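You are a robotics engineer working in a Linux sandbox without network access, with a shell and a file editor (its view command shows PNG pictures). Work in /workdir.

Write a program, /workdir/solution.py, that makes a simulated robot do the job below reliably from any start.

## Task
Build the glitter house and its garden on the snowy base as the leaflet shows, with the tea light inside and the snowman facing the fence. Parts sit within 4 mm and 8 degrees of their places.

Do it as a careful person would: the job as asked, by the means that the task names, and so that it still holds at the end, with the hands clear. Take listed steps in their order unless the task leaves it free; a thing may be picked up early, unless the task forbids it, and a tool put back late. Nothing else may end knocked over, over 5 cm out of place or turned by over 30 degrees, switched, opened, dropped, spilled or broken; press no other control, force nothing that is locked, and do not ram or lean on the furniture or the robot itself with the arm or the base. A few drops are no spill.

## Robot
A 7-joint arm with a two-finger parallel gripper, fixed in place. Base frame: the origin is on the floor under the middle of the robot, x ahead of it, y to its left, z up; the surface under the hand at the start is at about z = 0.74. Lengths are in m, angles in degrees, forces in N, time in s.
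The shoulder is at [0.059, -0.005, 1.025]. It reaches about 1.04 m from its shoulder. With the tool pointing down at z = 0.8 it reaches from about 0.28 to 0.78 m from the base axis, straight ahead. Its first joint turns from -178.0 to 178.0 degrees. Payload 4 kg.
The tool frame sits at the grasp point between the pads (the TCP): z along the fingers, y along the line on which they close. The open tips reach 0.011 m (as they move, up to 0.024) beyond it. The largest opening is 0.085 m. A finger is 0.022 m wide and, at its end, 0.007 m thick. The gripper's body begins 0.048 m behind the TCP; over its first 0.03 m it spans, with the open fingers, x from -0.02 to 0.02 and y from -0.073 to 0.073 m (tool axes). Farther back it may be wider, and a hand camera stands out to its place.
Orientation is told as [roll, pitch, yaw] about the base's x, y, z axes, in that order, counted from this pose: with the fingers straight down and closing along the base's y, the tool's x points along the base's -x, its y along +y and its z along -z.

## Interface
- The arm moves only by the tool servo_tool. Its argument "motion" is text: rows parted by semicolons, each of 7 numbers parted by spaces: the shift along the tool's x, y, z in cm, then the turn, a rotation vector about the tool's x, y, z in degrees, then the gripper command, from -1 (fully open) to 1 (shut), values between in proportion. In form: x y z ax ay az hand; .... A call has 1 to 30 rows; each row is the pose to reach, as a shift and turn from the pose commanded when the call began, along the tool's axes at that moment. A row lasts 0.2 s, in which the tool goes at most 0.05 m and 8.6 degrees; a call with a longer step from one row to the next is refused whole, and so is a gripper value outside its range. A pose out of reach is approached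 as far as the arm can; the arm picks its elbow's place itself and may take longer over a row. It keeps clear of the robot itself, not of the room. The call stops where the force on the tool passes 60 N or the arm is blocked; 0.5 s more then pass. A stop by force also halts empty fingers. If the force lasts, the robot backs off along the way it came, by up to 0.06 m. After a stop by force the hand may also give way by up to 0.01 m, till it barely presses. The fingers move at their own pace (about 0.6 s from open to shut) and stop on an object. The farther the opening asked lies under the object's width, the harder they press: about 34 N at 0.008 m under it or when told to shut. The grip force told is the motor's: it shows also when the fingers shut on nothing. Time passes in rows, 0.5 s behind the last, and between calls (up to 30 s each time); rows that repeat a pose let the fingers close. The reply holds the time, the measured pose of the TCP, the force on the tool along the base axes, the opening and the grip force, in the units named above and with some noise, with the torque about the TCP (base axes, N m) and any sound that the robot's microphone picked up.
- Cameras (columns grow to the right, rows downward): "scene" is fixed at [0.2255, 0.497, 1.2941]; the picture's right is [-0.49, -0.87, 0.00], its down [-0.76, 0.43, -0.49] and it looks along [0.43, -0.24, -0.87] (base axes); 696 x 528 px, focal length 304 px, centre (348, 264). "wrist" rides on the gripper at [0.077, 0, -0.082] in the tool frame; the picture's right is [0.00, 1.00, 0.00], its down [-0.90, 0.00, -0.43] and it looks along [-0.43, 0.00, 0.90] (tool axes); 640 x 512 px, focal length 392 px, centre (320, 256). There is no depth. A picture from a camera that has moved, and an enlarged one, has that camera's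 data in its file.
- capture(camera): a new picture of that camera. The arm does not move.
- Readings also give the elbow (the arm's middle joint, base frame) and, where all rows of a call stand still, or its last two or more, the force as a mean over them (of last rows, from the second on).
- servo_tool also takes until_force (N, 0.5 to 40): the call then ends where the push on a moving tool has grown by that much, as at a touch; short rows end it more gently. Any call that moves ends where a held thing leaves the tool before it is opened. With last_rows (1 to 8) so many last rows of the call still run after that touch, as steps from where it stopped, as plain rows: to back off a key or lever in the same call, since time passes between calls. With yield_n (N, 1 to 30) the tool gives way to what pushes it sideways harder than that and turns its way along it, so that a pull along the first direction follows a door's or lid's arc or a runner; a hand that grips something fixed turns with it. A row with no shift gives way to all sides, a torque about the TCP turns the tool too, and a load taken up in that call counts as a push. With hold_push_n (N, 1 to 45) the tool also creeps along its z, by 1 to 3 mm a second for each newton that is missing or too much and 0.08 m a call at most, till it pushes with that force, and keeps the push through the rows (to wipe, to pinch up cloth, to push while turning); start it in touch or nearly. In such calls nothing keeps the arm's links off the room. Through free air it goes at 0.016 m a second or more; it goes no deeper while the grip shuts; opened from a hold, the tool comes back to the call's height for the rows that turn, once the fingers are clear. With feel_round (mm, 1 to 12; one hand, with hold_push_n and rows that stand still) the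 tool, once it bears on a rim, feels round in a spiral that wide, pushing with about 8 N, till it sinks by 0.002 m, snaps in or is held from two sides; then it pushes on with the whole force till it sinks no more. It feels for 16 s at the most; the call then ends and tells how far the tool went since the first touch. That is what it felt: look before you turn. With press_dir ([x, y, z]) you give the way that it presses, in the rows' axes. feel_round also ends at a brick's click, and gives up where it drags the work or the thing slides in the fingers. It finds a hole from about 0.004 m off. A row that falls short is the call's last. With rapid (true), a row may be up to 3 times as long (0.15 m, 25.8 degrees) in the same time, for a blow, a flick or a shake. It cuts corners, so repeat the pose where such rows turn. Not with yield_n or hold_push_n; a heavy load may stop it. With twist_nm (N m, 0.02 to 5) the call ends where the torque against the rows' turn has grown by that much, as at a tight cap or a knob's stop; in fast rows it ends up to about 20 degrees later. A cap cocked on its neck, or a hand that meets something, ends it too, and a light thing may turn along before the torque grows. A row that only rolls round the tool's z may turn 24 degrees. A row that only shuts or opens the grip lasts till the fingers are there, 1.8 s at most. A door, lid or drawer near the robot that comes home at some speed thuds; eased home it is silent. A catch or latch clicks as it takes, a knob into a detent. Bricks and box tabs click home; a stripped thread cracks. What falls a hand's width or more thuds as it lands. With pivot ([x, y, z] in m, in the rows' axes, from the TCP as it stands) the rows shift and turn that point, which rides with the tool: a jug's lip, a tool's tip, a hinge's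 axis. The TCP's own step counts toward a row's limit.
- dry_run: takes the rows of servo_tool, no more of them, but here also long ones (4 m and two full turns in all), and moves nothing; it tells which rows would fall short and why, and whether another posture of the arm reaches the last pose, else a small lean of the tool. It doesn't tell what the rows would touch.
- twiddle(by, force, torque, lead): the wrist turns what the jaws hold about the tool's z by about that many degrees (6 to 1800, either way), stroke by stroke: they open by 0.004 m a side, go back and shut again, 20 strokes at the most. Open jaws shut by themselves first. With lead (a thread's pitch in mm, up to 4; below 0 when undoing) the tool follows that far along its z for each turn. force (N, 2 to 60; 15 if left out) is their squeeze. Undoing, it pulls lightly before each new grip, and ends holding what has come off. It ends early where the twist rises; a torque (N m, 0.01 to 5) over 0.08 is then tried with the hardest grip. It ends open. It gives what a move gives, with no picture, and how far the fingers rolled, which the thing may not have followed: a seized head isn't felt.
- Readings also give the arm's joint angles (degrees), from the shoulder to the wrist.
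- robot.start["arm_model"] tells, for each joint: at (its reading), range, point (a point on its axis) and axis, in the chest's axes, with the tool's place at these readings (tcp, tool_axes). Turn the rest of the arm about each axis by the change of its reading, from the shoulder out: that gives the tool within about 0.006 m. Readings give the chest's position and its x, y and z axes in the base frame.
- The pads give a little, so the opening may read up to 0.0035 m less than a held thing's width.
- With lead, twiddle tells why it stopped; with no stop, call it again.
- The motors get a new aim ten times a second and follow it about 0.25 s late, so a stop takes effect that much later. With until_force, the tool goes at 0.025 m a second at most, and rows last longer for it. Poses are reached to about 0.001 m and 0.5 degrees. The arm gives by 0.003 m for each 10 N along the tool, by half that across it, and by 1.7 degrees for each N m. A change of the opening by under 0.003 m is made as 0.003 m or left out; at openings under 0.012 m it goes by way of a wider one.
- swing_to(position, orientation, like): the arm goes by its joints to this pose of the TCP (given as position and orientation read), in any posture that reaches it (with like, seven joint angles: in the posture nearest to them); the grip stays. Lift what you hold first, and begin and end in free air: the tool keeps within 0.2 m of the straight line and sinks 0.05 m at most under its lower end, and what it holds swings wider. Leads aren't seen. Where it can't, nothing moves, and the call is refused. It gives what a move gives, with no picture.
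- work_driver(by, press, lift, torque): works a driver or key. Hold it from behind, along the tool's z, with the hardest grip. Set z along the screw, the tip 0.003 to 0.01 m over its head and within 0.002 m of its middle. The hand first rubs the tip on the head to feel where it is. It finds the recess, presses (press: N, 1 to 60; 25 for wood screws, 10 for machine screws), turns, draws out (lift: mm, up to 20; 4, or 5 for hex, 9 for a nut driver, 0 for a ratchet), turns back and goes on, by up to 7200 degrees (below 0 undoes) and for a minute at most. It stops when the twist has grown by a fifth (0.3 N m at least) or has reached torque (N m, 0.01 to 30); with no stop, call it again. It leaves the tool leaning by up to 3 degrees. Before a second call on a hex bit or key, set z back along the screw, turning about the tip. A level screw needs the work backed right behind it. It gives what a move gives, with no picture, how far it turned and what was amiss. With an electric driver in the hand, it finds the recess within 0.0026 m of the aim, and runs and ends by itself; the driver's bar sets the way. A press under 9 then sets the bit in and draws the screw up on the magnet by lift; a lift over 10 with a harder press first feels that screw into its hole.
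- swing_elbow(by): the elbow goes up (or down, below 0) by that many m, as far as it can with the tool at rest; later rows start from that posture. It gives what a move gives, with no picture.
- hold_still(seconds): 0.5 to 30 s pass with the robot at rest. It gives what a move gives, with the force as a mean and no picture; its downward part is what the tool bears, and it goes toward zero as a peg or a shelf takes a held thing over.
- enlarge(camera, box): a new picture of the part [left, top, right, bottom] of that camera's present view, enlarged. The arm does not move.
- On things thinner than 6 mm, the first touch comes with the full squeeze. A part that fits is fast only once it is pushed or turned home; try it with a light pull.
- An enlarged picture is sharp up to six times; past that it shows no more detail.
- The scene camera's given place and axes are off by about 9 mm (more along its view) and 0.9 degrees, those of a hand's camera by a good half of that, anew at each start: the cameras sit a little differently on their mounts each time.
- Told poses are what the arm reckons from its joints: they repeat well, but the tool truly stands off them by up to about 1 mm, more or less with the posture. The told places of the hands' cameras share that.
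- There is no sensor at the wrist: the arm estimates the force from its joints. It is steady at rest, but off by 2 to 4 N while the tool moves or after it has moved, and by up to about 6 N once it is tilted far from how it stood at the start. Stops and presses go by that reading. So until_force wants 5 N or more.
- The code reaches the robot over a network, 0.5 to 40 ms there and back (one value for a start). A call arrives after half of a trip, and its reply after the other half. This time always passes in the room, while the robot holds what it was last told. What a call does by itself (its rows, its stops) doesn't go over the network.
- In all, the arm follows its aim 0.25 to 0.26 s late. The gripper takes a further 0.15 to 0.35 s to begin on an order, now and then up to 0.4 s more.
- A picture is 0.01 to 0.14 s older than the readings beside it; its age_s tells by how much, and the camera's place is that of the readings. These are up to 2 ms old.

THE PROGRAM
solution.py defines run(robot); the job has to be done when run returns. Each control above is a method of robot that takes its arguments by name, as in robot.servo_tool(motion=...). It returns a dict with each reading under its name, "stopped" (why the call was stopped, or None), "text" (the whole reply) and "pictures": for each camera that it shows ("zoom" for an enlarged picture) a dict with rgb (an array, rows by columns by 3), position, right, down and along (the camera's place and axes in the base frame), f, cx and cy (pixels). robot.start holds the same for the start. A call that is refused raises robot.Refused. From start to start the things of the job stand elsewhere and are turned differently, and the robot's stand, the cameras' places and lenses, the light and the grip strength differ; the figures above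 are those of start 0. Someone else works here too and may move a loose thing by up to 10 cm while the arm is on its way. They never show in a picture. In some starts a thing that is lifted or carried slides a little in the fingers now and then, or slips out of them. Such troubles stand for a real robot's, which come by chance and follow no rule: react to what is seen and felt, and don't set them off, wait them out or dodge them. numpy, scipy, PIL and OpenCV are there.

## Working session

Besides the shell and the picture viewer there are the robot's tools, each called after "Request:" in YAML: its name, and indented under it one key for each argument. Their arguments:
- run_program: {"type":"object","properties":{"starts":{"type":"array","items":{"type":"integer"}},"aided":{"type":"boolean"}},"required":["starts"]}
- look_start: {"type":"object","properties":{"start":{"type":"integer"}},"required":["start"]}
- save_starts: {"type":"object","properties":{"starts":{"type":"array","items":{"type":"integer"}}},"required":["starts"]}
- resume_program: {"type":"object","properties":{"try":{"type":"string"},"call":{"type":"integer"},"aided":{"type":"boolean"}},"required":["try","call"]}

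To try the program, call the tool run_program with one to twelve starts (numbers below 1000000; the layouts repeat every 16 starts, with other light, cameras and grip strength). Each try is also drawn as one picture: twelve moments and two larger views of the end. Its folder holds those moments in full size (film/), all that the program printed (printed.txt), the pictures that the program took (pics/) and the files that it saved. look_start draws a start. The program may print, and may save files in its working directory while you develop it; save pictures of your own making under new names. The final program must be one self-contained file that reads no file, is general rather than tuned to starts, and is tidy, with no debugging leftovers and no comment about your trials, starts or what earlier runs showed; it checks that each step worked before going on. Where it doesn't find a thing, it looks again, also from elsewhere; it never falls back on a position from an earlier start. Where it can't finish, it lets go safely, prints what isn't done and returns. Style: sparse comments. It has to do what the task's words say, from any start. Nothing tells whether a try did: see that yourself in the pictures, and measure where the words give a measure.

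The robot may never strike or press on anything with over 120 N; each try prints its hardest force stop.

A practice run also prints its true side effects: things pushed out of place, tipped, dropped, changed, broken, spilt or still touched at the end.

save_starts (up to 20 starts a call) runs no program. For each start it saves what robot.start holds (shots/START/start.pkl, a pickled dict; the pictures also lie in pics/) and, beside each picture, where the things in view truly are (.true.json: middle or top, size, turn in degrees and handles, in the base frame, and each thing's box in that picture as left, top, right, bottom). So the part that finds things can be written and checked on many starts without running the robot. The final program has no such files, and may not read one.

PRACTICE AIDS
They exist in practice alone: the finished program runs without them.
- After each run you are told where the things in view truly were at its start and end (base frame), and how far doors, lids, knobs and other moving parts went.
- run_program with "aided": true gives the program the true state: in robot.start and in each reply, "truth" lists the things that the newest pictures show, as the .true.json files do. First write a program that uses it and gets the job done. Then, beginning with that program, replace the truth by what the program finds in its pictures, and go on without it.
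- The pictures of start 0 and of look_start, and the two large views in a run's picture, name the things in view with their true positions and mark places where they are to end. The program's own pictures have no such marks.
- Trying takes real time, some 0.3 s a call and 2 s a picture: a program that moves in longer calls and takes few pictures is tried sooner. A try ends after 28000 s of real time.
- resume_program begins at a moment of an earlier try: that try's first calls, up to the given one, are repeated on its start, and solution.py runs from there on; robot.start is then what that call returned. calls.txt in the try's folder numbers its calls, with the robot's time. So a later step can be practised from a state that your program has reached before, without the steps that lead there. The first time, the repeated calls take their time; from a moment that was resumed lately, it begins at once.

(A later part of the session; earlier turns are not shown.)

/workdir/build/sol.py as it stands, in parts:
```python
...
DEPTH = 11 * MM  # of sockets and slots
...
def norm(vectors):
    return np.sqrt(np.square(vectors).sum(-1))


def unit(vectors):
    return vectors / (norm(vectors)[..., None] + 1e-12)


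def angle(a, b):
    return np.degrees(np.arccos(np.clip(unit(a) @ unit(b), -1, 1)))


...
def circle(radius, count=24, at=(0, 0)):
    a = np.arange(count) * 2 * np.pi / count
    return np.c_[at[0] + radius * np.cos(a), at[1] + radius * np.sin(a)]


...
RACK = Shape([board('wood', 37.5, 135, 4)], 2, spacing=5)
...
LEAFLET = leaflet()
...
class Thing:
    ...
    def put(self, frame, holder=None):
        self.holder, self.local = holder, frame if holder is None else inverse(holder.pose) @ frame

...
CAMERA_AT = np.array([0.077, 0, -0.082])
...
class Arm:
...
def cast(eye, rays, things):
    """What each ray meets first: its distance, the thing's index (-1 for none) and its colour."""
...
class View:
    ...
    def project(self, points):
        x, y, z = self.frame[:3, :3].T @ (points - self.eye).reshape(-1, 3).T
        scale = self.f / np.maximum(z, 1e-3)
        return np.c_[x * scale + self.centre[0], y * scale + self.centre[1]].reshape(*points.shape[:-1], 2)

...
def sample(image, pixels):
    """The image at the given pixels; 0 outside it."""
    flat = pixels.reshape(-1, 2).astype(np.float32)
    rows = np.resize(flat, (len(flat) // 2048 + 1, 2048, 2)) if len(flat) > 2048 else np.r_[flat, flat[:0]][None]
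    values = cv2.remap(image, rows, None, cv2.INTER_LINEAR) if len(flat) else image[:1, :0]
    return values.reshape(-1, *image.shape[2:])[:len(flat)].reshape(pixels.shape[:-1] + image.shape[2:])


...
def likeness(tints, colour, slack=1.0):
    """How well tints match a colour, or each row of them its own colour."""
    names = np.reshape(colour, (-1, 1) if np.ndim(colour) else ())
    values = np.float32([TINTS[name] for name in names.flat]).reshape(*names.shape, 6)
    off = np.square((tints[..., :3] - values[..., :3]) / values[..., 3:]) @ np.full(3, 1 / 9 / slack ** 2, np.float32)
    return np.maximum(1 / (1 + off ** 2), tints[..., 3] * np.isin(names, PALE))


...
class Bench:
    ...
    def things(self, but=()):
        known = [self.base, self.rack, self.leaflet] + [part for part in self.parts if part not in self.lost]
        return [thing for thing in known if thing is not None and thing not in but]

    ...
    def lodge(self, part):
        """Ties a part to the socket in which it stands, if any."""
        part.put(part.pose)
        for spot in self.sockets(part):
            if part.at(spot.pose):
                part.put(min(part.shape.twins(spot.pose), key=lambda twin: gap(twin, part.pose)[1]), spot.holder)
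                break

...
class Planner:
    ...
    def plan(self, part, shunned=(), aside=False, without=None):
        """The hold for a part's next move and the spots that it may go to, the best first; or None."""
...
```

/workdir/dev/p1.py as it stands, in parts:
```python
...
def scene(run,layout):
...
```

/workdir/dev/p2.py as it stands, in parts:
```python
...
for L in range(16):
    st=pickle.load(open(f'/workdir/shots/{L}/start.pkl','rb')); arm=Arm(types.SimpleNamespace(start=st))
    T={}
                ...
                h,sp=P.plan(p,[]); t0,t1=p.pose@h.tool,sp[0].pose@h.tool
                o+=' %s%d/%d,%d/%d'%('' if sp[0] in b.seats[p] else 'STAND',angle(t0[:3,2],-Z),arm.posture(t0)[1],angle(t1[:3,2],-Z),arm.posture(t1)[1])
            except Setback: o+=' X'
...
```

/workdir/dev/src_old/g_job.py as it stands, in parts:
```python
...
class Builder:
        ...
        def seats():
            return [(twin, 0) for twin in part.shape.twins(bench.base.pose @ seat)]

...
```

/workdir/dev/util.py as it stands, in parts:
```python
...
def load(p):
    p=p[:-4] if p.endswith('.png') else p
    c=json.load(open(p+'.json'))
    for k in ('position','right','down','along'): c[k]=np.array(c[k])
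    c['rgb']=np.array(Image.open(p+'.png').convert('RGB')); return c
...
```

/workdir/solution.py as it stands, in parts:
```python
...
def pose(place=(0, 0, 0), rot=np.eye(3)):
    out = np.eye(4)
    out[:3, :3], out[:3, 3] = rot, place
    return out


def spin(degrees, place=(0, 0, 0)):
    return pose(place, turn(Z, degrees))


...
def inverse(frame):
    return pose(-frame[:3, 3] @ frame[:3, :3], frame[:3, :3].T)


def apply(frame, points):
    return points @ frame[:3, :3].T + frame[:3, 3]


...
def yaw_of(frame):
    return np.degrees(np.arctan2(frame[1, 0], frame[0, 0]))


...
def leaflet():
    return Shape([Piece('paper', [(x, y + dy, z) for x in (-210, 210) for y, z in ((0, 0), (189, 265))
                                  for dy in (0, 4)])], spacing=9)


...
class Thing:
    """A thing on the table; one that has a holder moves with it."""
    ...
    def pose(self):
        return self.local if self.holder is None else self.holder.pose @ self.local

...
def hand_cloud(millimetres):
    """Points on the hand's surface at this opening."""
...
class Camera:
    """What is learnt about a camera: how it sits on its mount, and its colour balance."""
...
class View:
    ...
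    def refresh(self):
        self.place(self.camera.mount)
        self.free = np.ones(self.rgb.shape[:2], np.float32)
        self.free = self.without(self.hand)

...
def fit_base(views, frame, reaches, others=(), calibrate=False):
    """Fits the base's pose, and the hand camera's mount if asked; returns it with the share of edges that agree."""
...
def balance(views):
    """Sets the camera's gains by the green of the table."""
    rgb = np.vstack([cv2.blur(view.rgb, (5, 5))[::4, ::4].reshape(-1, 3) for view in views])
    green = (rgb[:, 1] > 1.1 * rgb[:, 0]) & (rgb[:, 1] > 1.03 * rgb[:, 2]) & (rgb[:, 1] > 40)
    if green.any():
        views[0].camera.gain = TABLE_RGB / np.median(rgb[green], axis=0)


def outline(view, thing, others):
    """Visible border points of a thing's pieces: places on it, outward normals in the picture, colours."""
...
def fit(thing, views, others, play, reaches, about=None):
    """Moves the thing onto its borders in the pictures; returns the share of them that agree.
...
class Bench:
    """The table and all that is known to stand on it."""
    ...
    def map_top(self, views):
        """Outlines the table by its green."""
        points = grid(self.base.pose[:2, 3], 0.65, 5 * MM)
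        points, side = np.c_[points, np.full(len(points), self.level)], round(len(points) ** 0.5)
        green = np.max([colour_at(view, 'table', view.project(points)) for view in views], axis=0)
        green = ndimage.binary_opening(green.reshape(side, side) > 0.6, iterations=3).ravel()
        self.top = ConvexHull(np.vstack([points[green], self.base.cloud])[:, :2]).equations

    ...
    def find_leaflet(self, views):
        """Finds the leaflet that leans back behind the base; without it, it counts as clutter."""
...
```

View /workdir/pics/s323_a.png

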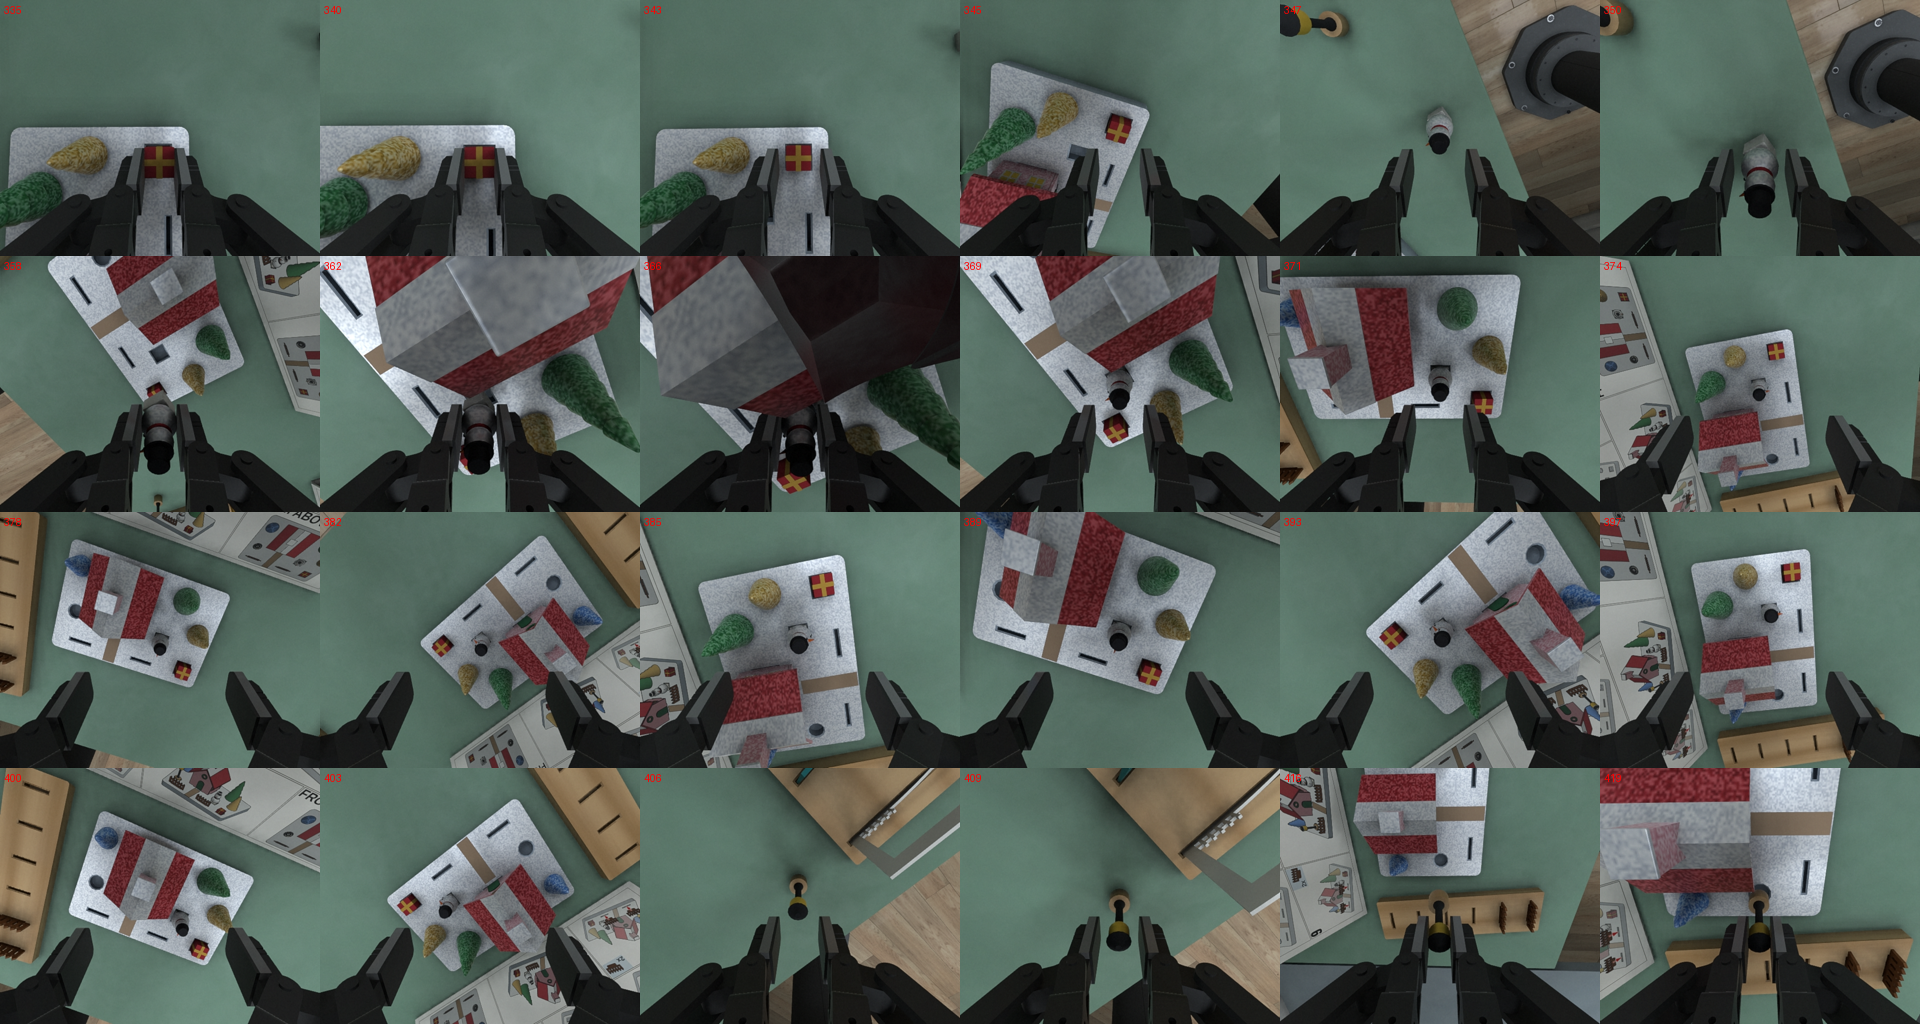

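```bash
cd /workdir && cat > dev/lf4.py <<'E'
import sys,json,glob,numpy as np
sys.path.insert(0,'/workdir');sys.path.insert(0,'/workdir/dev')
import solution as S
from util import load
d=sys.argv[1]; bx,by,bt,lx,ly,lt=map(float,sys.argv[2:8])
cam=S.Camera()
def view(n):
    c=load(n)
    axes=np.c_[c['right'],c['down'],c['along']]
    T=S.pose(c['position'],S.Rotation.from_matrix(axes).as_matrix())
    a=S.CAMERA_ALONG; r=np.array([0,1.,0]); 
    M=S.pose(S.CAMERA_AT,np.c_[r,np.cross(a,r),a])
    v=S.View(c,cam,T@S.inverse(M),0.085); v.tool=T@S.inverse(M); return v
fs=sorted(glob.glob(d+'/pics/*_wrist.png'))
first=[view(f) for f in fs[1:10]]
S.balance(first)
base=S.spin(bt,(bx/1e3,by/1e3,0.74))
base,share=S.fit_base(first,base,(9,7,5,4,3,2),calibrate=True)
print(share,base[:3,3],S.yaw_of(base))
for v in first: v.refresh()
b=S.Bench(base); b.map_top(first); b.find_leaflet(first[:6])
L=b.leaflet.pose; print('leaflet',L[:3,3],S.yaw_of(L), b.leaflet.middle)
hand=S.hand_cloud(85)
from scipy.spatial import cKDTree
tree=cKDTree(b.leaflet.cloud)
for f in fs:
    v=view(f)
    t=S.Thing('leaflet',S.LEAFLET,L)
    n=len(S.outline(v,t,[])[0])
    near=tree.query(S.apply(v.tool,hand))[0].min()*1e3
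    if n>60:
        s=S.fit(t,[v],[],(6,6,0,0,0,1),(14,8,5,3))
        e=S.inverse(L)@t.pose
        print(f[-13:-10],n,round(s,2),(e[:2,3]*1e3).round(1),round(S.yaw_of(e),1),'hand',round(near))
    elif near<60: print(f[-13:-10],'hand',round(near))
E
python3 dev/lf4.py runs/038_start333 418 423 -47 602 588 -47
```

```text
0.9560528444324616 [0.41856629 0.42309682 0.7393127 ] -46.52458671172533
leaflet [0.53722715 0.5250512  0.7393127 ] -47.38609765823654 [0.60824467 0.59038697 0.8718127 ]
000 65 0.87 [6.3 0.5] 0.1 hand 429
002 77 0.61 [-7.4 -1.6] 0.1 hand 287
007 87 0.7 [-5.2 -1.8] 0.1 hand 330
009 76 0.83 [ 1.6 -2.3] 0.0 hand 296
023 63 0.84 [-7.5  2.5] 0.1 hand 229
363 hand 21
366 hand 32
369 hand 27
375 91 0.64 [ 3.  -2.8] -0.0 hand 206
398 hand 19
401 hand 21
404 hand 32
409 73 0.09 [-1.4 -1.8] 4.9 hand 23
412 hand 21
415 hand 23
489 hand 27
493 hand 12
```

```bash
cd /workdir && for f in p3 p4 p5; do echo "== $f"; head -50 dev/$f.py; done; ls shots | head -40; cat dev/build.sh
```

```text
== p3
# offline: share of random lying poses on/near the base that can be picked (first move only). p3.py run layout n [names]
from p1 import *
def poses(b,p,n,rng):
    roof=b.parts[5]; rel=b.relief([p,roof] if b.seated(roof) else [p]); out=[]
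    while len(out)<n:
        rest=p.shape.rests()[rng.integers(len(p.shape.rests()))]
        if p.shape.folds==24 and rest[2,2]<-.9 and rng.random()<.7: continue
        at=b.seats[p][0].pose[:3,3]+rng.normal(0,.04,3); at[2]=b.level
        A=resting(p.shape,[rest]); f=shifted(A[rng.integers(len(A))],at)
        on=(abs(apply(inverse(b.base.pose),apply(f,p.shape.middle)))[:2]<(.105,.07)).all()
        if on: f=shifted(f,BOARD*Z)
        if list(rel.rises(apply(f,p.shape.cloud)))[-1]<.001: out.append(f)
    return out
if __name__=='__main__':
    arm,b=scene(sys.argv[1],int(sys.argv[2])); P=Planner(arm,b); bad=[]
    for i,p in enumerate(b.parts):
        if len(sys.argv)<5 or any(a in p.name for a in sys.argv[4:]):
            t=time.process_time(); o=''
            for f in poses(b,p,int(sys.argv[3]),np.random.default_rng(i)):
                p.put(f)
                r=P.plan(p,[])
                if r: h,sp=r; o+='s' if sp[0] in b.seats[p] else 't' if sp[0].pose[2,2]>.9 else 'b'
                elif P.hindrance(p): o+='h'
                else: o+='X'; bad.append((i,f))
            print(f'{p.name:13s}',len(holds(p.shape)),o,o.count('X'),'%.0fs'%(time.process_time()-t),flush=True)
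        p.put(b.seats[p][0].pose,b.base)
    pickle.dump(bad,open(f'/tmp/bad{sys.argv[2]}.pkl','wb'))
== p4
from p1 import *
ims=[]
for run,L in (('020_start210',2),('020_start208',0)):
    arm,b=scene(run,L); bad=pickle.load(open(f'/tmp/bad{L}.pkl','rb'))
    for i,f in bad[:16]:
        for k,p in enumerate(b.parts):
            if k<i: p.put(b.seats[p][0].pose,b.base)
        p=b.parts[i]; rel=b.relief([p]); c=rel.cells(b.base.pose[None,:3,3])[0]; m=rel.maps[0]
        im=np.dstack([np.clip(m*1800+40,0,255)]*3).astype(np.uint8)
        for u in rel.cells(apply(f,p.shape.cloud)): im[u[0],u[1]]=(255,60,60)
        im=im[c[0]-130:c[0]+130,c[1]-130:c[1]+130][::-1,::-1].copy(); cv2.putText(im,f'{L} {p.name}',(3,14),0,.45,(255,255,0)); ims.append(im)
show('a.png',tile(ims,7))
== p5
from p3 import *
from i2 import at
def free(b,P,p):
    o=[]
    for q in sorted([q for q in b.parts if q is not p and q not in b.lost and norm(q.middle-p.middle)<.11],key=lambda q:norm(q.middle-p.middle)):
        b.lost.add(q); f=p.pose
        try: P.plan(p,[]); o.append(q.name)
        except Setback: pass
        p.put(f); b.lost.discard(q)
        if o: break
    return o
if sys.argv[1]=='case':
    R=Run('024_start227'); arm,b0=scene('024_start227',3); b=at(R,502); b.top,b.clutter,b.corner=b0.top,b0.clutter,b0.corner
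    F=[f for f in pickle.load(open(R.d+'/finds.pkl','rb')) if f[1][-1]==502 and f[4]]; p=b.parts[10]; p.put(F[0][5]); b.lost.discard(p); t=time.process_time(); print(free(b,Planner(arm,b),p),time.process_time()-t)
else:
    arm,b=scene(sys.argv[1],int(sys.argv[2])); P=Planner(arm,b)
    for i,p in enumerate(b.parts):
        t=time.process_time(); o=[]
        for f in poses(b,p,int(sys.argv[3]),np.random.default_rng(i)):
            p.put(f)
            try: P.plan(p,[])
            except Setback: o.append(free(b,P,p))
        print(f'{p.name:13s}',o,'%.0fs'%(time.process_time()-t),flush=True)
        p.put(b.seats[p][0].pose,b.base)
0
1
10
101
102
103
104
105
106
107
108
109
11
110
111
112
113
114
115
116
117
118
119
12
13
14
15
2
3
30
4
5
6
7
8
9
#!/bin/sh
# build.sh -> build/sol.py and solution.py with dev overlay; build.sh final -> clean solution.py
cd /workdir; cat src/*.py > build/sol.py
if [ "$1" = final ]; then cp build/sol.py solution.py; else cat build/sol.py dev/hook.py $1 > solution.py; fi
python3 -m py_compile solution.py
```

```bash
cd /workdir && cat >> dev/lf4.py <<'E'
print('lower edge: offset (mm, + = back) at left / right')
xs=np.linspace(-.2,.2,81)
for f in fs:
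    v=view(f)
    ys=np.arange(-.02,.02,.0005)
    P=np.stack([np.c_[np.full(len(ys),x),ys,np.zeros(len(ys))] for x in xs])
    W=S.apply(L,P); px=v.project(W)
    ok=(S.sample(v.free,px).min(1)>.99)&(((W-v.eye)@v.frame[:3,2]).min(1)>.03)
    t=S.sample(v.tints,px)
    tb=S.likeness(t,'table'); 
    ok&=(tb[:,:10].mean(1)>.5)&(S.likeness(t,'paper')[:,-10:].mean(1)>.3)
    if ok.sum()>12:
        g=t[ok][...,0]; lo,hi=np.median(g[:,:10]),np.median(g[:,-10:])
        e=ys[np.cumsum(0.5-(g-lo)/(hi-lo),1).argmax(1)]*1e3
        print(f[-13:-10],ok.sum(),'x',(xs[ok][[0,-1]]*1e3).round(),'off',np.median(e).round(1))
E
python3 dev/lf4.py runs/038_start333 418 423 -47 602 588 -47 | sed -n '/lower edge/,$p'; cat dev/p1.py; ls -d runs/*start317 runs/*start13 runs/*start109 2>/dev/null
```

```text
lower edge: offset (mm, + = back) at left / right
000 58 x [-85. 200.] off -2.5
002 58 x [-200.  200.] off -3.0
005 15 x [-65.   5.] off -3.0
007 53 x [-200.  200.] off -3.5
009 69 x [-200.  200.] off -3.5
012 27 x [ 65. 200.] off -3.5
018 48 x [-200.   55.] off -4.5
021 39 x [-135.   70.] off -3.5
023 54 x [-200.  150.] off -1.5
064 35 x [-170.   25.] off -4.0
068 30 x [-160.    5.] off -4.0
072 28 x [-155.    0.] off -3.5
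075 32 x [-165.   15.] off -4.0
078 36 x [-70. 135.] off -6.0
080 17 x [-200. -120.] off -3.0
109 27 x [-100.   55.] off -4.5
133 37 x [-45. 165.] off -4.0
148 49 x [-150.  100.] off -4.0
151 15 x [-30.  55.] off -3.0
159 21 x [-65.  55.] off -3.0
164 41 x [-115.   90.] off -4.5
168 37 x [-80. 125.] off -4.5
171 21 x [-200.   30.] off -3.5
199 50 x [-85. 200.] off -5.0
213 39 x [-200.   15.] off -4.0
216 16 x [-135.  -60.] off -3.5
224 29 x [-150.    5.] off -3.5
226 19 x [-200. -100.] off -5.0
239 42 x [-35. 195.] off -3.5
250 19 x [ 10. 100.] off -3.0
267 43 x [-40. 200.] off -5.0
271 29 x [-15. 125.] off -4.0
274 23 x [  0. 110.] off -3.5
277 35 x [-30. 150.] off -4.5
280 22 x [ 70. 185.] off -6.0
317 32 x [ 10. 175.] off -4.0
340 43 x [-40. 200.] off -3.5
343 32 x [ 10. 170.] off -4.5
346 51 x [-165.  185.] off -2.5
363 50 x [-190.  100.] off -6.0
366 38 x [-185.   70.] off -7.0
369 60 x [-195.  130.] off -4.0
375 60 x [-200.  115.] off -4.0
377 56 x [-125.  200.] off -6.0
387 13 x [ 55. 120.] off -3.0
390 37 x [ -5. 200.] off -4.0
392 35 x [-200.  -15.] off -5.0
398 17 x [-190.  -65.] off -6.5
401 18 x [-200.  -90.] off -7.0
404 28 x [-200.  -60.] off -4.5
412 13 x [ 45. 200.] off 2.5
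433 50 x [-125.  135.] off 5.8
437 40 x [-85. 110.] off 6.0
461 33 x [ 15. 175.] off 5.5
479 45 x [-80. 140.] off 4.0
482 37 x [-50. 150.] off 3.5
486 54 x [-200.  185.] off 5.5
501 53 x [-195.   65.] off 1.0
510 20 x [-75.  20.] off 2.5
549 28 x [ 30. 165.] off 6.0
563 47 x [-90. 140.] off 4.0
567 36 x [-50. 145.] off 3.5
570 55 x [-200.  185.] off 5.5
from rl import *
import types
def scene(run,layout):
    R=Run(run); st=pickle.load(open(f'/workdir/shots/{layout}/start.pkl','rb')); arm=Arm(types.SimpleNamespace(start=st))
    n=[k for k,l in R.L.items() if len(l[3])==17][0]; th=R.L[n][3]; D=dict(th)
    b=Bench(D['base']); b.rack=Thing('rack',RACK,D['rack']); b.leaflet=Thing('leaflet',LEAFLET,D['leaflet'])
    V=[R.get(k)[0] for k in list(R.L)[:9]]
    for p,(a,f) in zip(b.parts,th[3:]): p.put(f); b.lost.discard(p)
    for p in b.parts: b.lodge(p)
    b.map_top(V[:6]); b.map_clutter(V)
    return arm,b
if __name__=='__main__':
    arm,b=scene(sys.argv[1],int(sys.argv[2])); P=Planner(arm,b); rng=np.random.default_rng(1)
    for p in b.parts:
        home=p.middle; out=[]; t=time.process_time()
        for rest in p.shape.rests():
            o=''
            for k in range(int(sys.argv[3])):
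                rel=b.relief([p])
                for _ in range(200):
                    at=home+(b.seats[p][0].pose[:3,3]-home)*rng.random()+rng.normal(0,.03,3); at[2]=b.level
                    A=resting(p.shape,[rest]); f=shifted(A[rng.integers(len(A))],at)
                    r=list(rel.rises(apply(f,p.shape.cloud)))[-1]
                    on=(abs(apply(inverse(b.base.pose),apply(f,p.shape.middle)))[:2]<(.1,.065)).all()
                    if on and r<.0195: f=shifted(f,BOARD*Z); break
                    if r<.001: break
                p.put(f); s='B' if on else 'T'
                for step in range(4):
                    try: h,sp=P.plan(p,[])
                    except Setback: s+='X'; break
                    c,spot=P.best_spot(h.tool,h,sp,rel); s+='(%d,%d)'%(angle((p.pose@h.tool)[:3,2],-Z),angle((spot.pose@h.tool)[:3,2],-Z))
                    p.put(spot.pose,spot.holder)
                    if b.seated(p): break
                else: s+='LOOP'
                o+=' '+s
            out.append('%d:'%angle(rest[:,2],Z)+o)
        print(p.name,len(holds(p.shape)),'%.0fs'%(time.process_time()-t),' | '.join(out),flush=True)
        p.put(b.seats[p][0].pose,b.base)
runs/004_start13
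runs/033_start317
```

```bash
cd /workdir && cat dev/rl.py dev/hook.py; for d in runs/*; do ls $d/*.pkl 2>/dev/null; done | grep -v finds | tr '\n' ' '; nproc
```

```text
import sys,time,pickle,json,os; sys.path.insert(0,'/workdir/build')
from sol import *
from PIL import Image
np.set_printoptions(precision=1,suppress=True,linewidth=200)
NAMES={'battery tea light':'tea light','picket fence':'fence','snowman figure':'snowman','model lamp post':'lamp post','tiny present':'present','red roof':'roof','snowy base':'base','wall stand':'rack'}
ALL=dict(SHAPES,base=BASE,rack=RACK,leaflet=LEAFLET)
class Run:
    def __init__(s,d):
        import glob
        s.d=sorted(glob.glob(f"/workdir/runs/{d}*"),key=len)[0]; L,m,g=pickle.load(open(s.d+'/views.pkl','rb'))
        s.L={l[0]:l for l in L}; s.P=sorted([(int(os.path.basename(f).split('_')[0]),f[:-5],json.load(open(f))) for f in glob.glob(s.d+'/pics/*_wrist.json')],key=lambda a:a[0]); s.cam=Camera(); s.cam.mount,s.cam.gain=m,g
    def get(s,n):
        _,tool,op,things,truth=s.L[n][:5]
        k=list(s.L).index(n)+1
        _,f,p=min(s.P,key=lambda a:norm(a[2]['position']-apply(tool,CAMERA_AT))//.001+abs(s.P.index(a)-k)*1e-3); p=dict(p)
        assert norm(p['position']-apply(tool,CAMERA_AT))<.002
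        p['rgb']=np.array(Image.open(f+'.png').convert('RGB'))
        return View(p,s.cam,tool,op),[Thing(a,ALL[a],b) for a,b in things],truth
def draw(v,things,sc=1,only=None):
    im=cv2.resize(np.clip(v.rgb*1.3,0,255).astype(np.uint8),None,fx=sc,fy=sc,interpolation=cv2.INTER_CUBIC)
    for t in only or things:
        p,n,c=outline(v,t,things)
        for u in v.project(apply(t.pose,p)): cv2.circle(im,tuple(((u+.5)*sc-.5).round().astype(int).tolist()),0,(255,255,0),-1)
    return im
def crop(v,im,t,sc,h=110):
    c=((v.project(t.middle)+.5)*sc).astype(int); im=cv2.copyMakeBorder(im,*[h*sc]*4,cv2.BORDER_CONSTANT); return im[c[1]:c[1]+2*h*sc,c[0]:c[0]+2*h*sc]
def show(name,im): Image.fromarray(np.clip(im,0,255).astype(np.uint8)).save('/workdir/pics/'+name)
def tile(ims,n):
    ims=list(ims); ims+=[ims[0]*0]*(-len(ims)%n); return np.vstack([np.hstack(ims[i:i+n]) for i in range(0,len(ims),n)])


# ======== development overlay (not part of the final program)
import time as _time, pickle as _pickle, traceback as _tb
_NAMES={'battery tea light':'tea light','picket fence':'fence','snowman figure':'snowman','model lamp post':'lamp post','tiny present':'present','red roof':'roof','snowy base':'base','wall stand':'rack'}
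_T0=_time.time(); _LOG=open('dev.txt','w'); _VIEWS=[]; _CALLS=[]; _B=[]; _FINDS=[]
_DROP={'names':(),'seed':0,'at':None,'done':set(),'span':(0.5,11),'go_on':False}
def _p(*a): print(*a,file=_LOG,flush=True)
def _f(v,n=1): return '['+' '.join(f'{x:.{n}f}' for x in np.ravel(v))+']'
class _Robot:
    def __init__(s,r): s.r=r; s.start=r.start; s.Refused=r.Refused; s.n=0; s.truth=r.start.get('truth',[]); s.t=0
    def call(s,k,**a):
        if s.n>1500 or _time.time()-_T0>2400: raise SystemExit('dev limit')
        s.n+=1; o=getattr(s.r,k)(**a); s.truth=o.get('truth',s.truth); s.t=o.get('time',s.t)
        _CALLS.append((s.n,k,{x:o.get(x) for x in ('time','position','orientation','contact_force','opening','finger_force','joint angles','elbow','stopped')},o.get('truth'),o['text'][:300] if k=='swing_elbow' else ''))
        if o.get('stopped'): _p(f'      #{s.n} {"touch" if "as much as" in o["stopped"] else "STOP "+o["stopped"][:70]} F',_f(o.get('contact_force',0)))
        return o
    def __getattr__(s,k):
        def g(**a):
            b=_B[0]
            if k=='servo_tool' and b.load is not None and _DROP['at'] is not None:
                rows=[r.split() for r in a['motion'].split(';')]; j=int(_DROP['at']/.2); _DROP['at']-=.2*len(rows)
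                if j<len(rows):
                    _DROP['at']=None; _DROP['done'].add(b.load); h=rows[0][6]; rows=rows[:j+3]
                    for r in rows[j:]: r[6]='%.3f'%max(float(h)-2*.014/.085,-1)
                    s.call(k,motion='; '.join(' '.join(r) for r in rows+rows[-1:]*2))
                    o=s.call(k,motion='; '.join(['0 0 0 0 0 0 '+h]*4)); _p(f'   DROP #{s.n} at',_f(apply(inverse(b.bench.base.pose),np.array(o['position']))*1000,0)); return dict(o,stopped='left the tool')
            return s.call(k,**a)
        return g
def _err(b,t):
    c=[u for u in b.robot.truth if _NAMES.get(u['name'],u['name'])==t.name]
    if not c or t.local is None: return '-'
    m=apply(t.pose,t.shape.middle*(0,0,1)); u=min(c,key=lambda u:norm(u['centre']-m))
    k=360/t.shape.folds
    return _f((m-u['centre'])*1000)+f" yaw {0 if k==15 or t.tilt>30 else (yaw_of(t.pose)-u['yaw']+k/2)%k-k/2:.1f} tilt {t.tilt:.1f}/{u.get('tilt')}"
def _wrap(cls,name,after):
    f=getattr(cls,name)
    def g(self,*a,**k):
        t=_time.process_time()
        try: o=f(self,*a,**k)
        except Setback as e: _p(f'   !{name}: {e}'); raise
        except Exception as e: _p('   !!',_tb.format_exc()[-400:]); raise
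        after(self,o,_time.process_time()-t,*a); return o
    setattr(cls,name,g)
def _look(s,o,t): _VIEWS.append((s.robot.n,o.hand[0].pose,s.arm.opening,[(x.name,x.pose) for x in s.bench.things()] if s.bench else [],s.robot.truth,s.load and (s.load.name,s.load.local))); o.n=s.robot.n
_wrap(Builder,'look',_look)
_wrap(Builder,'survey',lambda s,o,t:_p(f'survey #{s.robot.n} {t:.0f}s mount',_f(s.camera.mount[:3,3]*1000),'lost',[p.name for p in s.bench.lost],'leaflet',s.bench.leaflet is not None,_err(s,s.bench.base)))
_wrap(Builder,'approach',lambda s,o,t,part,*a:_p(f'{part.name} #{s.robot.n} t={s.robot.t:.0f} q {_Q[0]:.2f}',o and f'lean {angle((part.pose@o[0].tool)[:3,2],-Z):.0f} {"RESCUE"+_f(o[0].grip.centre*1000,0) if o[0].grip.cost>=5 else ""} to {"seat" if o[1][0] in s.bench.seats[part] else "stand" if o[1][0].pose[2,2]>.9 else "bed"}',_err(s,part)))
def _closed(s,o,t,part,h):
    _p(f'   close {o} q {_Q[0]:.2f} {s.arm.asked*1000:.1f}/{s.arm.opening*1000:.1f}/{h.grip.width*1000:.1f} {s.arm.squeeze}N',_err(s,part))
    _DROP['at']=_DROP['rng'].uniform(*_DROP['span']) if part.name in _DROP['names'] and part not in _DROP['done'] else None
_wrap(Builder,'close_on',_closed)
_wrap(Builder,'recheck_base',lambda s,o,t,*a:o or _p(f'   base? #{s.robot.n}',_err(s,s.bench.base)))
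_wrap(Builder,'check',lambda s,o,t,part,*a:_p(f'   sits {s.bench.seated(part)} q {_Q[0]:.2f}',_err(s,part)))
_wrap(Builder,'search',lambda s,o,t,part,*a:_p(f'   search #{s.robot.n} cpu {t:.0f} q {o:.2f} at',_f(apply(inverse(s.bench.base.pose),part.middle)*1000,0),_err(s,part)))
_wrap(Builder,'put_in',lambda s,o,t,*a:_p(f'   in #{s.robot.n} lean {angle(s.arm.pose[:3,2],-Z):.0f} off %.1f %.1f'%tuple(np.multiply(s.load.off(o.pose),(1000,1)))))
_wrap(Builder,'move',lambda *a:0); _wrap(Builder,'put_down',lambda *a:0); _wrap(Builder,'inspect',lambda s,*a:_p(f'inspected #{s.robot.n}'))
_Q=[0]
for _n in ('wiggle','feel_round'): _wrap(Builder,_n,lambda s,o,t,_n=_n:_p(f'   {_n} #{s.robot.n}'))
_wrap(Builder,'refind',lambda s,o,t,h:_p(f'   refound {h.name} #{s.robot.n}',_err(s,h)))
_wrap(Bench,'match',lambda s,o,t,*a:_Q.__setitem__(0,o))
_wrap(Bench,'confirm',lambda s,o,t,th,*a:o or _p(f'   confirm fails {th.name} #{_B[0].robot.n} {_Q[0]:.2f}'))
_wrap(Bench,'amiss',lambda s,o,t,*a:o and _p('   amiss',[p.name for p in o]))
_wrap(Bench,'find',lambda s,o,t,part,views,places,*a:_B[0].robot.n>30 and (_FINDS.append((s.parts.index(part),[v.n for v in views],places.mean(0),len(places),o,part.pose if o else None)),_p(f'     find {part.name} #{views[-1].n} {t:.0f}s {o:.2f}',_err(_B[0],part) if o else '')))
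_fit=fit; _S=[]
def fit(*a,**k): o=_fit(*a,**k); _S.append(o); return o
_ml=Builder.measure_load
def _measure(s,view,*a,**k):
    b=s.load.pose; _S.clear(); _ml(s,view,*a,**k); y=s.arm.pose[:3,1]; R=np.c_[unit(np.cross(y,Z)),y,Z]
    _p(f'   load #{s.robot.n} s {_S[0]:.2f}/{max(_S):.2f} moved',_f((s.load.pose[:3,3]-b[:3,3])@R*1000),_f(rotvec(s.load.pose[:3,:3]@b[:3,:3].T)@R),'err',_err(s,s.load))
Builder.measure_load=_measure
_undone=Builder.undone; _SKIP=[]; _build=Builder.build; _survey=Builder.survey
def _go_on(s):
    while True:
        try: return _build(s)
        except Setback as e:
            if not _DROP['go_on'] or s.bench is None or not s.undone(): raise
            _p('GIVE UP',e); _SKIP.append(s.undone()[0]); Builder.survey=lambda s:0
            if s.bench.parts.index(_SKIP[-1])<5: _SKIP.append(s.bench.parts[5])
Builder.undone=lambda s:[p for p in _undone(s) if p not in _SKIP]
Builder.build=_go_on
_run=run
def run(robot):
    r=_Robot(robot); t=_time.time(); i=Builder.__init__; _DROP['rng']=np.random.default_rng(_DROP['seed']+int(abs(robot.start['position'][0])*1e4))
    def init(s,x): i(s,x); _B.append(s)
    Builder.__init__=init
    try: _run(r)
    finally:
        _p(f'end #{r.n} sim {r.t:.0f}s real {_time.time()-t:.0f}s cpu {_time.process_time():.0f}s')
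        b=_B[0]; _pickle.dump((_VIEWS,b.camera.mount,b.camera.gain),open('views.pkl','wb')); _pickle.dump(_CALLS,open('calls.pkl','wb')); _pickle.dump(_FINDS,open('finds.pkl','wb'))
_wrap(Builder,'sound',lambda s,o,t,*a:_p(f'   sounded #{s.robot.n}',_err(s,s.load)))
_do=Builder.draw_out
def _draw(s):
    p=s.arm.pose; _do(s)
    if s.arm.pose is not p: _p(f'   drew out #{s.robot.n}',_f((s.arm.pose-p)[:3,3]*1000,0))
Builder.draw_out=_draw

_wrap(Arm,'follow',lambda s,o,t,poses,*a:(o and 'short' in o or not o and gap(s.pose,poses[-1])[0]>.008) and _p(f'   SHORT #{s.robot.n}',o,_f(s.reply['joint angles'],0)))
_wrap(Arm,'swing',lambda s,o,t,*a:s.robot.n>3 and _p(f'   swung #{s.robot.n}',_f(s.reply['joint angles'],0)))
runs/004_start13/log.pkl runs/005_start6/poses.pkl runs/008_start10/log.pkl runs/008_start3/log.pkl runs/008_start5/log.pkl runs/008_start9/log.pkl runs/009_start10/views.pkl runs/012_start17/calls.pkl runs/012_start17/views.pkl runs/012_start24/calls.pkl runs/012_start24/views.pkl runs/012_start3/calls.pkl runs/012_start3/views.pkl runs/012_start30/calls.pkl runs/012_start30/views.pkl runs/016_start18/calls.pkl runs/016_start18/views.pkl runs/016_start21/calls.pkl runs/016_start21/views.pkl runs/016_start25/calls.pkl runs/016_start25/views.pkl runs/016_start31/calls.pkl runs/016_start31/views.pkl runs/017_start21/calls.pkl runs/017_start21/views.pkl runs/017_start31/calls.pkl runs/017_start31/views.pkl runs/018_start21/calls.pkl runs/018_start21/views.pkl runs/018_start31/calls.pkl runs/018_start31/views.pkl runs/019_start200/calls.pkl runs/019_start200/views.pkl runs/019_start201/calls.pkl runs/019_start201/views.pkl runs/019_start203/calls.pkl runs/019_start203/views.pkl runs/019_start204/calls.pkl runs/019_start204/views.pkl runs/020_start208/calls.pkl runs/020_start208/views.pkl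 runs/020_start209/calls.pkl runs/020_start209/views.pkl runs/020_start210/calls.pkl runs/020_start210/views.pkl runs/020_start211/calls.pkl runs/020_start211/views.pkl runs/020_start212/calls.pkl runs/020_start212/views.pkl runs/020_start213/calls.pkl runs/020_start213/views.pkl runs/021_start214/calls.pkl runs/021_start214/views.pkl runs/021_start215/calls.pkl runs/021_start215/views.pkl runs/021_start218/calls.pkl runs/021_start218/views.pkl runs/021_start221/calls.pkl runs/021_start221/views.pkl runs/022_start230/calls.pkl runs/022_start230/views.pkl runs/022_start231/calls.pkl runs/022_start231/views.pkl runs/022_start234/calls.pkl runs/022_start234/views.pkl runs/022_start237/calls.pkl runs/022_start237/views.pkl runs/022_start238/calls.pkl runs/022_start238/views.pkl runs/022_start239/calls.pkl runs/022_start239/views.pkl runs/023_start224/calls.pkl runs/023_start224/views.pkl runs/023_start227/calls.pkl runs/023_start227/views.pkl runs/023_start233/calls.pkl runs/023_start233/views.pkl runs/023_start236/calls.pkl runs/023_start236/views.pkl runs/024_start225/calls.pkl runs/024_start225/views.pkl runs/024_start226/calls.pkl runs/024_start226/views.pkl runs/024_start227/calls.pkl runs/024_start227/views.pkl runs/024_start236/calls.pkl runs/024_start236/views.pkl runs/025_start228/calls.pkl runs/025_start228/views.pkl runs/025_start229/calls.pkl runs/025_start229/views.pkl runs/025_start232/calls.pkl runs/025_start232/views.pkl runs/025_start235/calls.pkl runs/025_start235/views.pkl runs/027_start240/calls.pkl runs/027_start240/views.pkl runs/027_start241/calls.pkl runs/027_start241/views.pkl runs/027_start242/calls.pkl runs/027_start242/views.pkl runs/027_start243/calls.pkl runs/027_start243/views.pkl runs/027_start244/calls.pkl runs/027_start244/views.pkl runs/027_start245/calls.pkl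 runs/027_start245/views.pkl runs/028_start246/calls.pkl runs/028_start246/views.pkl runs/028_start247/calls.pkl runs/028_start247/views.pkl runs/028_start248/calls.pkl runs/028_start248/views.pkl runs/028_start249/calls.pkl runs/028_start249/views.pkl runs/028_start250/calls.pkl runs/028_start250/views.pkl runs/028_start251/calls.pkl runs/028_start251/views.pkl runs/028_start252/calls.pkl runs/028_start252/views.pkl runs/028_start253/calls.pkl runs/028_start253/views.pkl runs/029_start253/calls.pkl runs/029_start253/views.pkl runs/029_start254/calls.pkl runs/029_start254/views.pkl runs/029_start255/calls.pkl runs/029_start255/views.pkl runs/029_start256/calls.pkl runs/029_start256/views.pkl runs/029_start259/calls.pkl runs/029_start259/views.pkl runs/030_start253/calls.pkl runs/030_start253/views.pkl runs/030_start256/calls.pkl runs/030_start256/views.pkl runs/030_start259/calls.pkl runs/030_start259/views.pkl runs/030_start261/calls.pkl runs/030_start261/views.pkl runs/030_start262/calls.pkl runs/030_start262/views.pkl runs/030_start263/calls.pkl runs/030_start263/views.pkl runs/034_start264/calls.pkl runs/034_start264/views.pkl runs/034_start265/calls.pkl runs/034_start265/views.pkl runs/034_start268/calls.pkl runs/034_start268/views.pkl runs/034_start271/calls.pkl runs/034_start271/views.pkl runs/034_start273/calls.pkl runs/034_start273/views.pkl runs/035_start266/calls.pkl runs/035_start266/views.pkl runs/035_start267/calls.pkl runs/035_start267/views.pkl runs/035_start271/calls.pkl runs/035_start271/views.pkl runs/035_start274/calls.pkl runs/035_start274/views.pkl runs/036_start267/calls.pkl runs/036_start267/views.pkl runs/036_start271/calls.pkl runs/036_start271/views.pkl runs/036_start287/calls.pkl runs/036_start287/views.pkl 2
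```

```bash
cd /workdir && cp -r src dev/src_h && cat src/*.py > build/sol.py && cat > dev/q1.py <<'E'
from p1 import *
RUNS={s%16:f'{r}_start{s}' for r,ss in (('027',range(240,246)),('028',range(246,254)),('029',(254,255))) for s in ss}
def cached(L):
    f=f'/tmp/scene{L}.pkl'
    if not os.path.exists(f):
        arm,b=scene(RUNS[L],L)
        pickle.dump((b.base.pose,b.rack.pose,b.leaflet.pose,[p.pose for p in b.parts],b.top,b.clutter,b.corner),open(f,'wb'))
    base,rack,leaf,ps,top,cl,co=pickle.load(open(f,'rb'))
    st=pickle.load(open(f'/workdir/shots/{L}/start.pkl','rb')); arm=Arm(types.SimpleNamespace(start=st))
    b=Bench(base); b.rack=Thing('rack',RACK,rack); b.leaflet=Thing('leaflet',LEAFLET,leaf); b.top,b.clutter,b.corner=top,cl,co
    for p,f in zip(b.parts,ps): p.put(f); b.lost.discard(p)
    for p in b.parts: b.lodge(p)
    return arm,b
def hidden(b,p,tool,seat):
    eye=apply(tool,CAMERA_AT); pts=apply(seat,np.c_[circle(.009,8),np.full(8,DEPTH+.002)])
    d=cast(eye,unit(pts-eye),b.things([p]))[0]
    o=np.vstack([t.cloud for t in b.things([p])])
    return np.mean(d<norm(pts-eye)-.001), norm(o-eye).min()*1000
if __name__=='__main__':
    for L in map(int,sys.argv[1:]):
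        arm,b=cached(L); P=Planner(arm,b); o=[]
        inl=np.array([apply(inverse(b.leaflet.pose),t.middle) for t in b.things([b.leaflet])])
        back=inl[inl[:,1]>-.03]
        for p in b.parts:
            h,sp=P.plan(p,[]); t=sp[0].pose@h.tool
            az=yaw_of(inverse(b.base.pose)@t); hid,near=hidden(b,p,t,sp[0].pose)
            if b.parts.index(p)>5: o.append('%s %d/%d az%d h%.1f n%d%s'%(p.name[:3],angle((p.pose@h.tool)[:3,2],-Z),angle(t[:3,2],-Z),az,hid,near,'' if sp[0] in b.seats[p] else ' STAND'))
            else: o.append('%d/%d,%d'%(angle((p.pose@h.tool)[:3,2],-Z),angle(t[:3,2],-Z),az))
            p.put(b.seats[p][0].pose,b.base)
        print(L,' | '.join(o),'BESIDE',(back[:,:2]*1000).round().tolist(),flush=True)
E
cd dev; (python3 q1.py 0 1 2 3 4 5 6 7 > /tmp/qa.txt 2>&1 &  python3 q1.py 8 9 10 11 12 13 14 15 > /tmp/qb.txt 2>&1; wait); cat /tmp/qa.txt /tmp/qb.txt | tee /tmp/q_old.txt
```

```text
0 0/0,180 | 19/19,0 | 9/9,90 | 0/0,90 | 0/0,180 | 10/10,90 | blu 0/0 az0 h0.4 n21 | gol 0/0 az0 h0.0 n90 | gre 0/0 az164 h0.0 n43 | pre 0/0 az90 h0.0 n45 | sno 0/0 az149 h0.6 n8 | lam 0/0 az0 h0.1 n53 | fen 0/0 az90 h0.0 n38 | fen 0/0 az180 h0.0 n65 BESIDE []
1 10/10,29 | 0/0,180 | 10/10,90 | 0/0,-89 | 0/0,180 | 0/0,-89 | blu 0/0 az179 h0.0 n68 | gol 0/0 az-30 h0.0 n137 | gre 0/0 az165 h0.0 n43 | pre 0/0 az90 h0.0 n45 | sno 0/0 az149 h0.6 n8 | lam 0/0 az180 h0.0 n133 | fen 0/0 az-89 h0.0 n112 | fen 0/0 az180 h0.0 n65 BESIDE []
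2 0/0,-180 | 19/19,0 | 10/10,-90 | 0/0,-90 | 0/0,-180 | 10/10,-90 | blu 0/0 az-180 h0.0 n88 | gol 0/0 az0 h0.0 n131 | gre 0/0 az-15 h0.0 n86 | pre 0/0 az-90 h0.0 n95 | sno 0/0 az-30 h0.0 n84 | lam 0/0 az0 h0.1 n53 | fen 0/0 az-90 h0.0 n79 | fen 0/0 az-180 h0.0 n65 BESIDE []
3 0/0,-180 | 0/0,0 | 9/9,89 | 0/0,89 | 0/0,-180 | 0/0,89 | blu 0/0 az0 h0.4 n21 | gol 0/0 az0 h0.0 n140 | gre 0/0 az165 h0.0 n43 | pre 30/30 az0 h0.0 n95 | sno 0/0 az150 h0.6 n8 | lam 0/0 az-180 h0.0 n134 | fen 0/0 az90 h0.0 n38 | fen 0/0 az-180 h0.0 n65 BESIDE [[314.0, 8.0]]
4 0/0,0 | 0/0,0 | 9/9,90 | 0/0,90 | 0/0,180 | 10/10,90 | blu 0/0 az180 h0.0 n125 | gol 10/10 az-165 h0.0 n38 | gre 0/0 az-15 h0.0 n86 | pre 0/0 az90 h0.0 n45 | sno 0/0 az-30 h0.0 n84 | lam 0/0 az180 h0.0 n134 | fen 0/0 az90 h0.0 n38 | fen 0/0 az180 h0.0 n65 BESIDE []
5 0/0,0 | 29/29,0 | 9/9,90 | 0/0,89 | 9/9,0 | 10/10,180 | blu 10/10 az0 h0.0 n32 | gol 0/0 az180 h0.0 n38 | gre 0/0 az165 h0.0 n43 | pre 10/10 az90 h0.0 n57 | sno 0/0 az-30 h0.0 n84 | lam 0/0 az180 h0.0 n134 | fen 0/0 az90 h0.0 n38 | fen 0/0 az180 h0.0 n65 BESIDE []
6 0/0,180 | 20/20,90 | 9/9,90 | 0/0,90 | 39/39,0 | 10/10,90 | blu 0/0 az180 h0.0 n131 | gol 0/0 az180 h0.0 n38 | gre 0/0 az165 h0.0 n43 | pre 0/0 az90 h0.0 n45 | sno 0/0 az-30 h0.0 n84 | lam 0/0 az180 h0.0 n134 | fen 0/0 az90 h0.0 n38 | fen 0/0 az180 h0.0 n65 BESIDE []
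7 0/0,-180 | 9/9,-180 | 9/9,89 | 0/0,89 | 0/0,0 | 20/20,89 | blu 0/0 az-180 h0.0 n125 | gol 0/0 az0 h0.0 n65 | gre 0/0 az165 h0.0 n43 | pre 0/0 az89 h0.0 n45 | sno 0/0 az-30 h0.0 n84 | lam 0/0 az-180 h0.0 n134 | fen 0/0 az90 h0.0 n38 | fen 0/0 az-180 h0.0 n65 BESIDE [[298.0, 22.0]]
8 0/0,165 | 0/0,0 | 9/9,89 | 0/0,-90 | 0/0,0 | 0/0,-90 | blu 0/0 az180 h0.0 n131 | gol 9/9 az0 h0.0 n109 | gre 0/0 az-15 h0.0 n86 | pre 0/0 az90 h0.0 n45 | sno 0/0 az-30 h0.0 n84 | lam 0/0 az0 h0.1 n53 | fen 0/0 az89 h0.0 n38 | fen 0/0 az0 h0.0 n86 BESIDE []
9 0/0,-120 | 29/29,0 | 9/9,89 | 0/0,-90 | 9/9,0 | 10/10,-90 | blu 0/0 az0 h0.4 n21 | gol 0/0 az-135 h0.0 n82 | gre 0/0 az165 h0.0 n43 | pre 0/0 az-90 h0.0 n89 | sno 0/0 az-30 h0.0 n84 | lam 0/0 az0 h0.1 n53 | fen 0/0 az90 h0.0 n38 | fen 0/0 az0 h0.0 n86 BESIDE [[310.0, -6.0]]
10 0/0,180 | 29/29,0 | 9/9,90 | 0/0,90 | 19/19,0 | 10/10,90 | blu 0/0 az0 h0.4 n21 | gol 0/0 az0 h0.0 n67 | gre 0/0 az-15 h0.0 n86 | pre 0/0 az90 h0.0 n45 | sno 0/0 az-29 h0.0 n84 | lam 0/0 az180 h0.0 n134 | fen 0/0 az90 h0.0 n38 | fen 0/0 az180 h0.0 n65 BESIDE [[277.0, 18.0]]
11 0/0,0 | 20/20,90 | 9/9,89 | 0/0,89 | 19/19,0 | 10/10,90 | blu 0/0 az0 h0.4 n21 | gol 0/0 az75 h0.0 n104 | gre 9/9 az-149 h0.0 n24 | pre 0/0 az90 h0.0 n45 | sno 0/0 az150 h0.6 n8 | lam 0/0 az180 h0.0 n134 | fen 0/0 az90 h0.0 n38 | fen 0/0 az180 h0.0 n65 BESIDE []
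12 0/0,180 | 0/0,180 | 10/10,-90 | 0/0,-90 | 0/0,180 | 0/0,-90 | blu 0/0 az180 h0.0 n91 | gol 0/0 az180 h0.0 n38 | gre 0/0 az165 h0.0 n43 | pre 10/10 az-90 h0.0 n115 | sno 0/0 az-30 h0.0 n84 | lam 0/0 az0 h0.1 n53 | fen 0/0 az-90 h0.0 n124 | fen 0/0 az180 h0.0 n65 BESIDE []
Traceback (most recent call last):
  File "/workdir/dev/q1.py", line 25, in <module>
    h,sp=P.plan(p,[]); t=sp[0].pose@h.tool
    ^^^^
TypeError: cannot unpack non-iterable NoneType object
```

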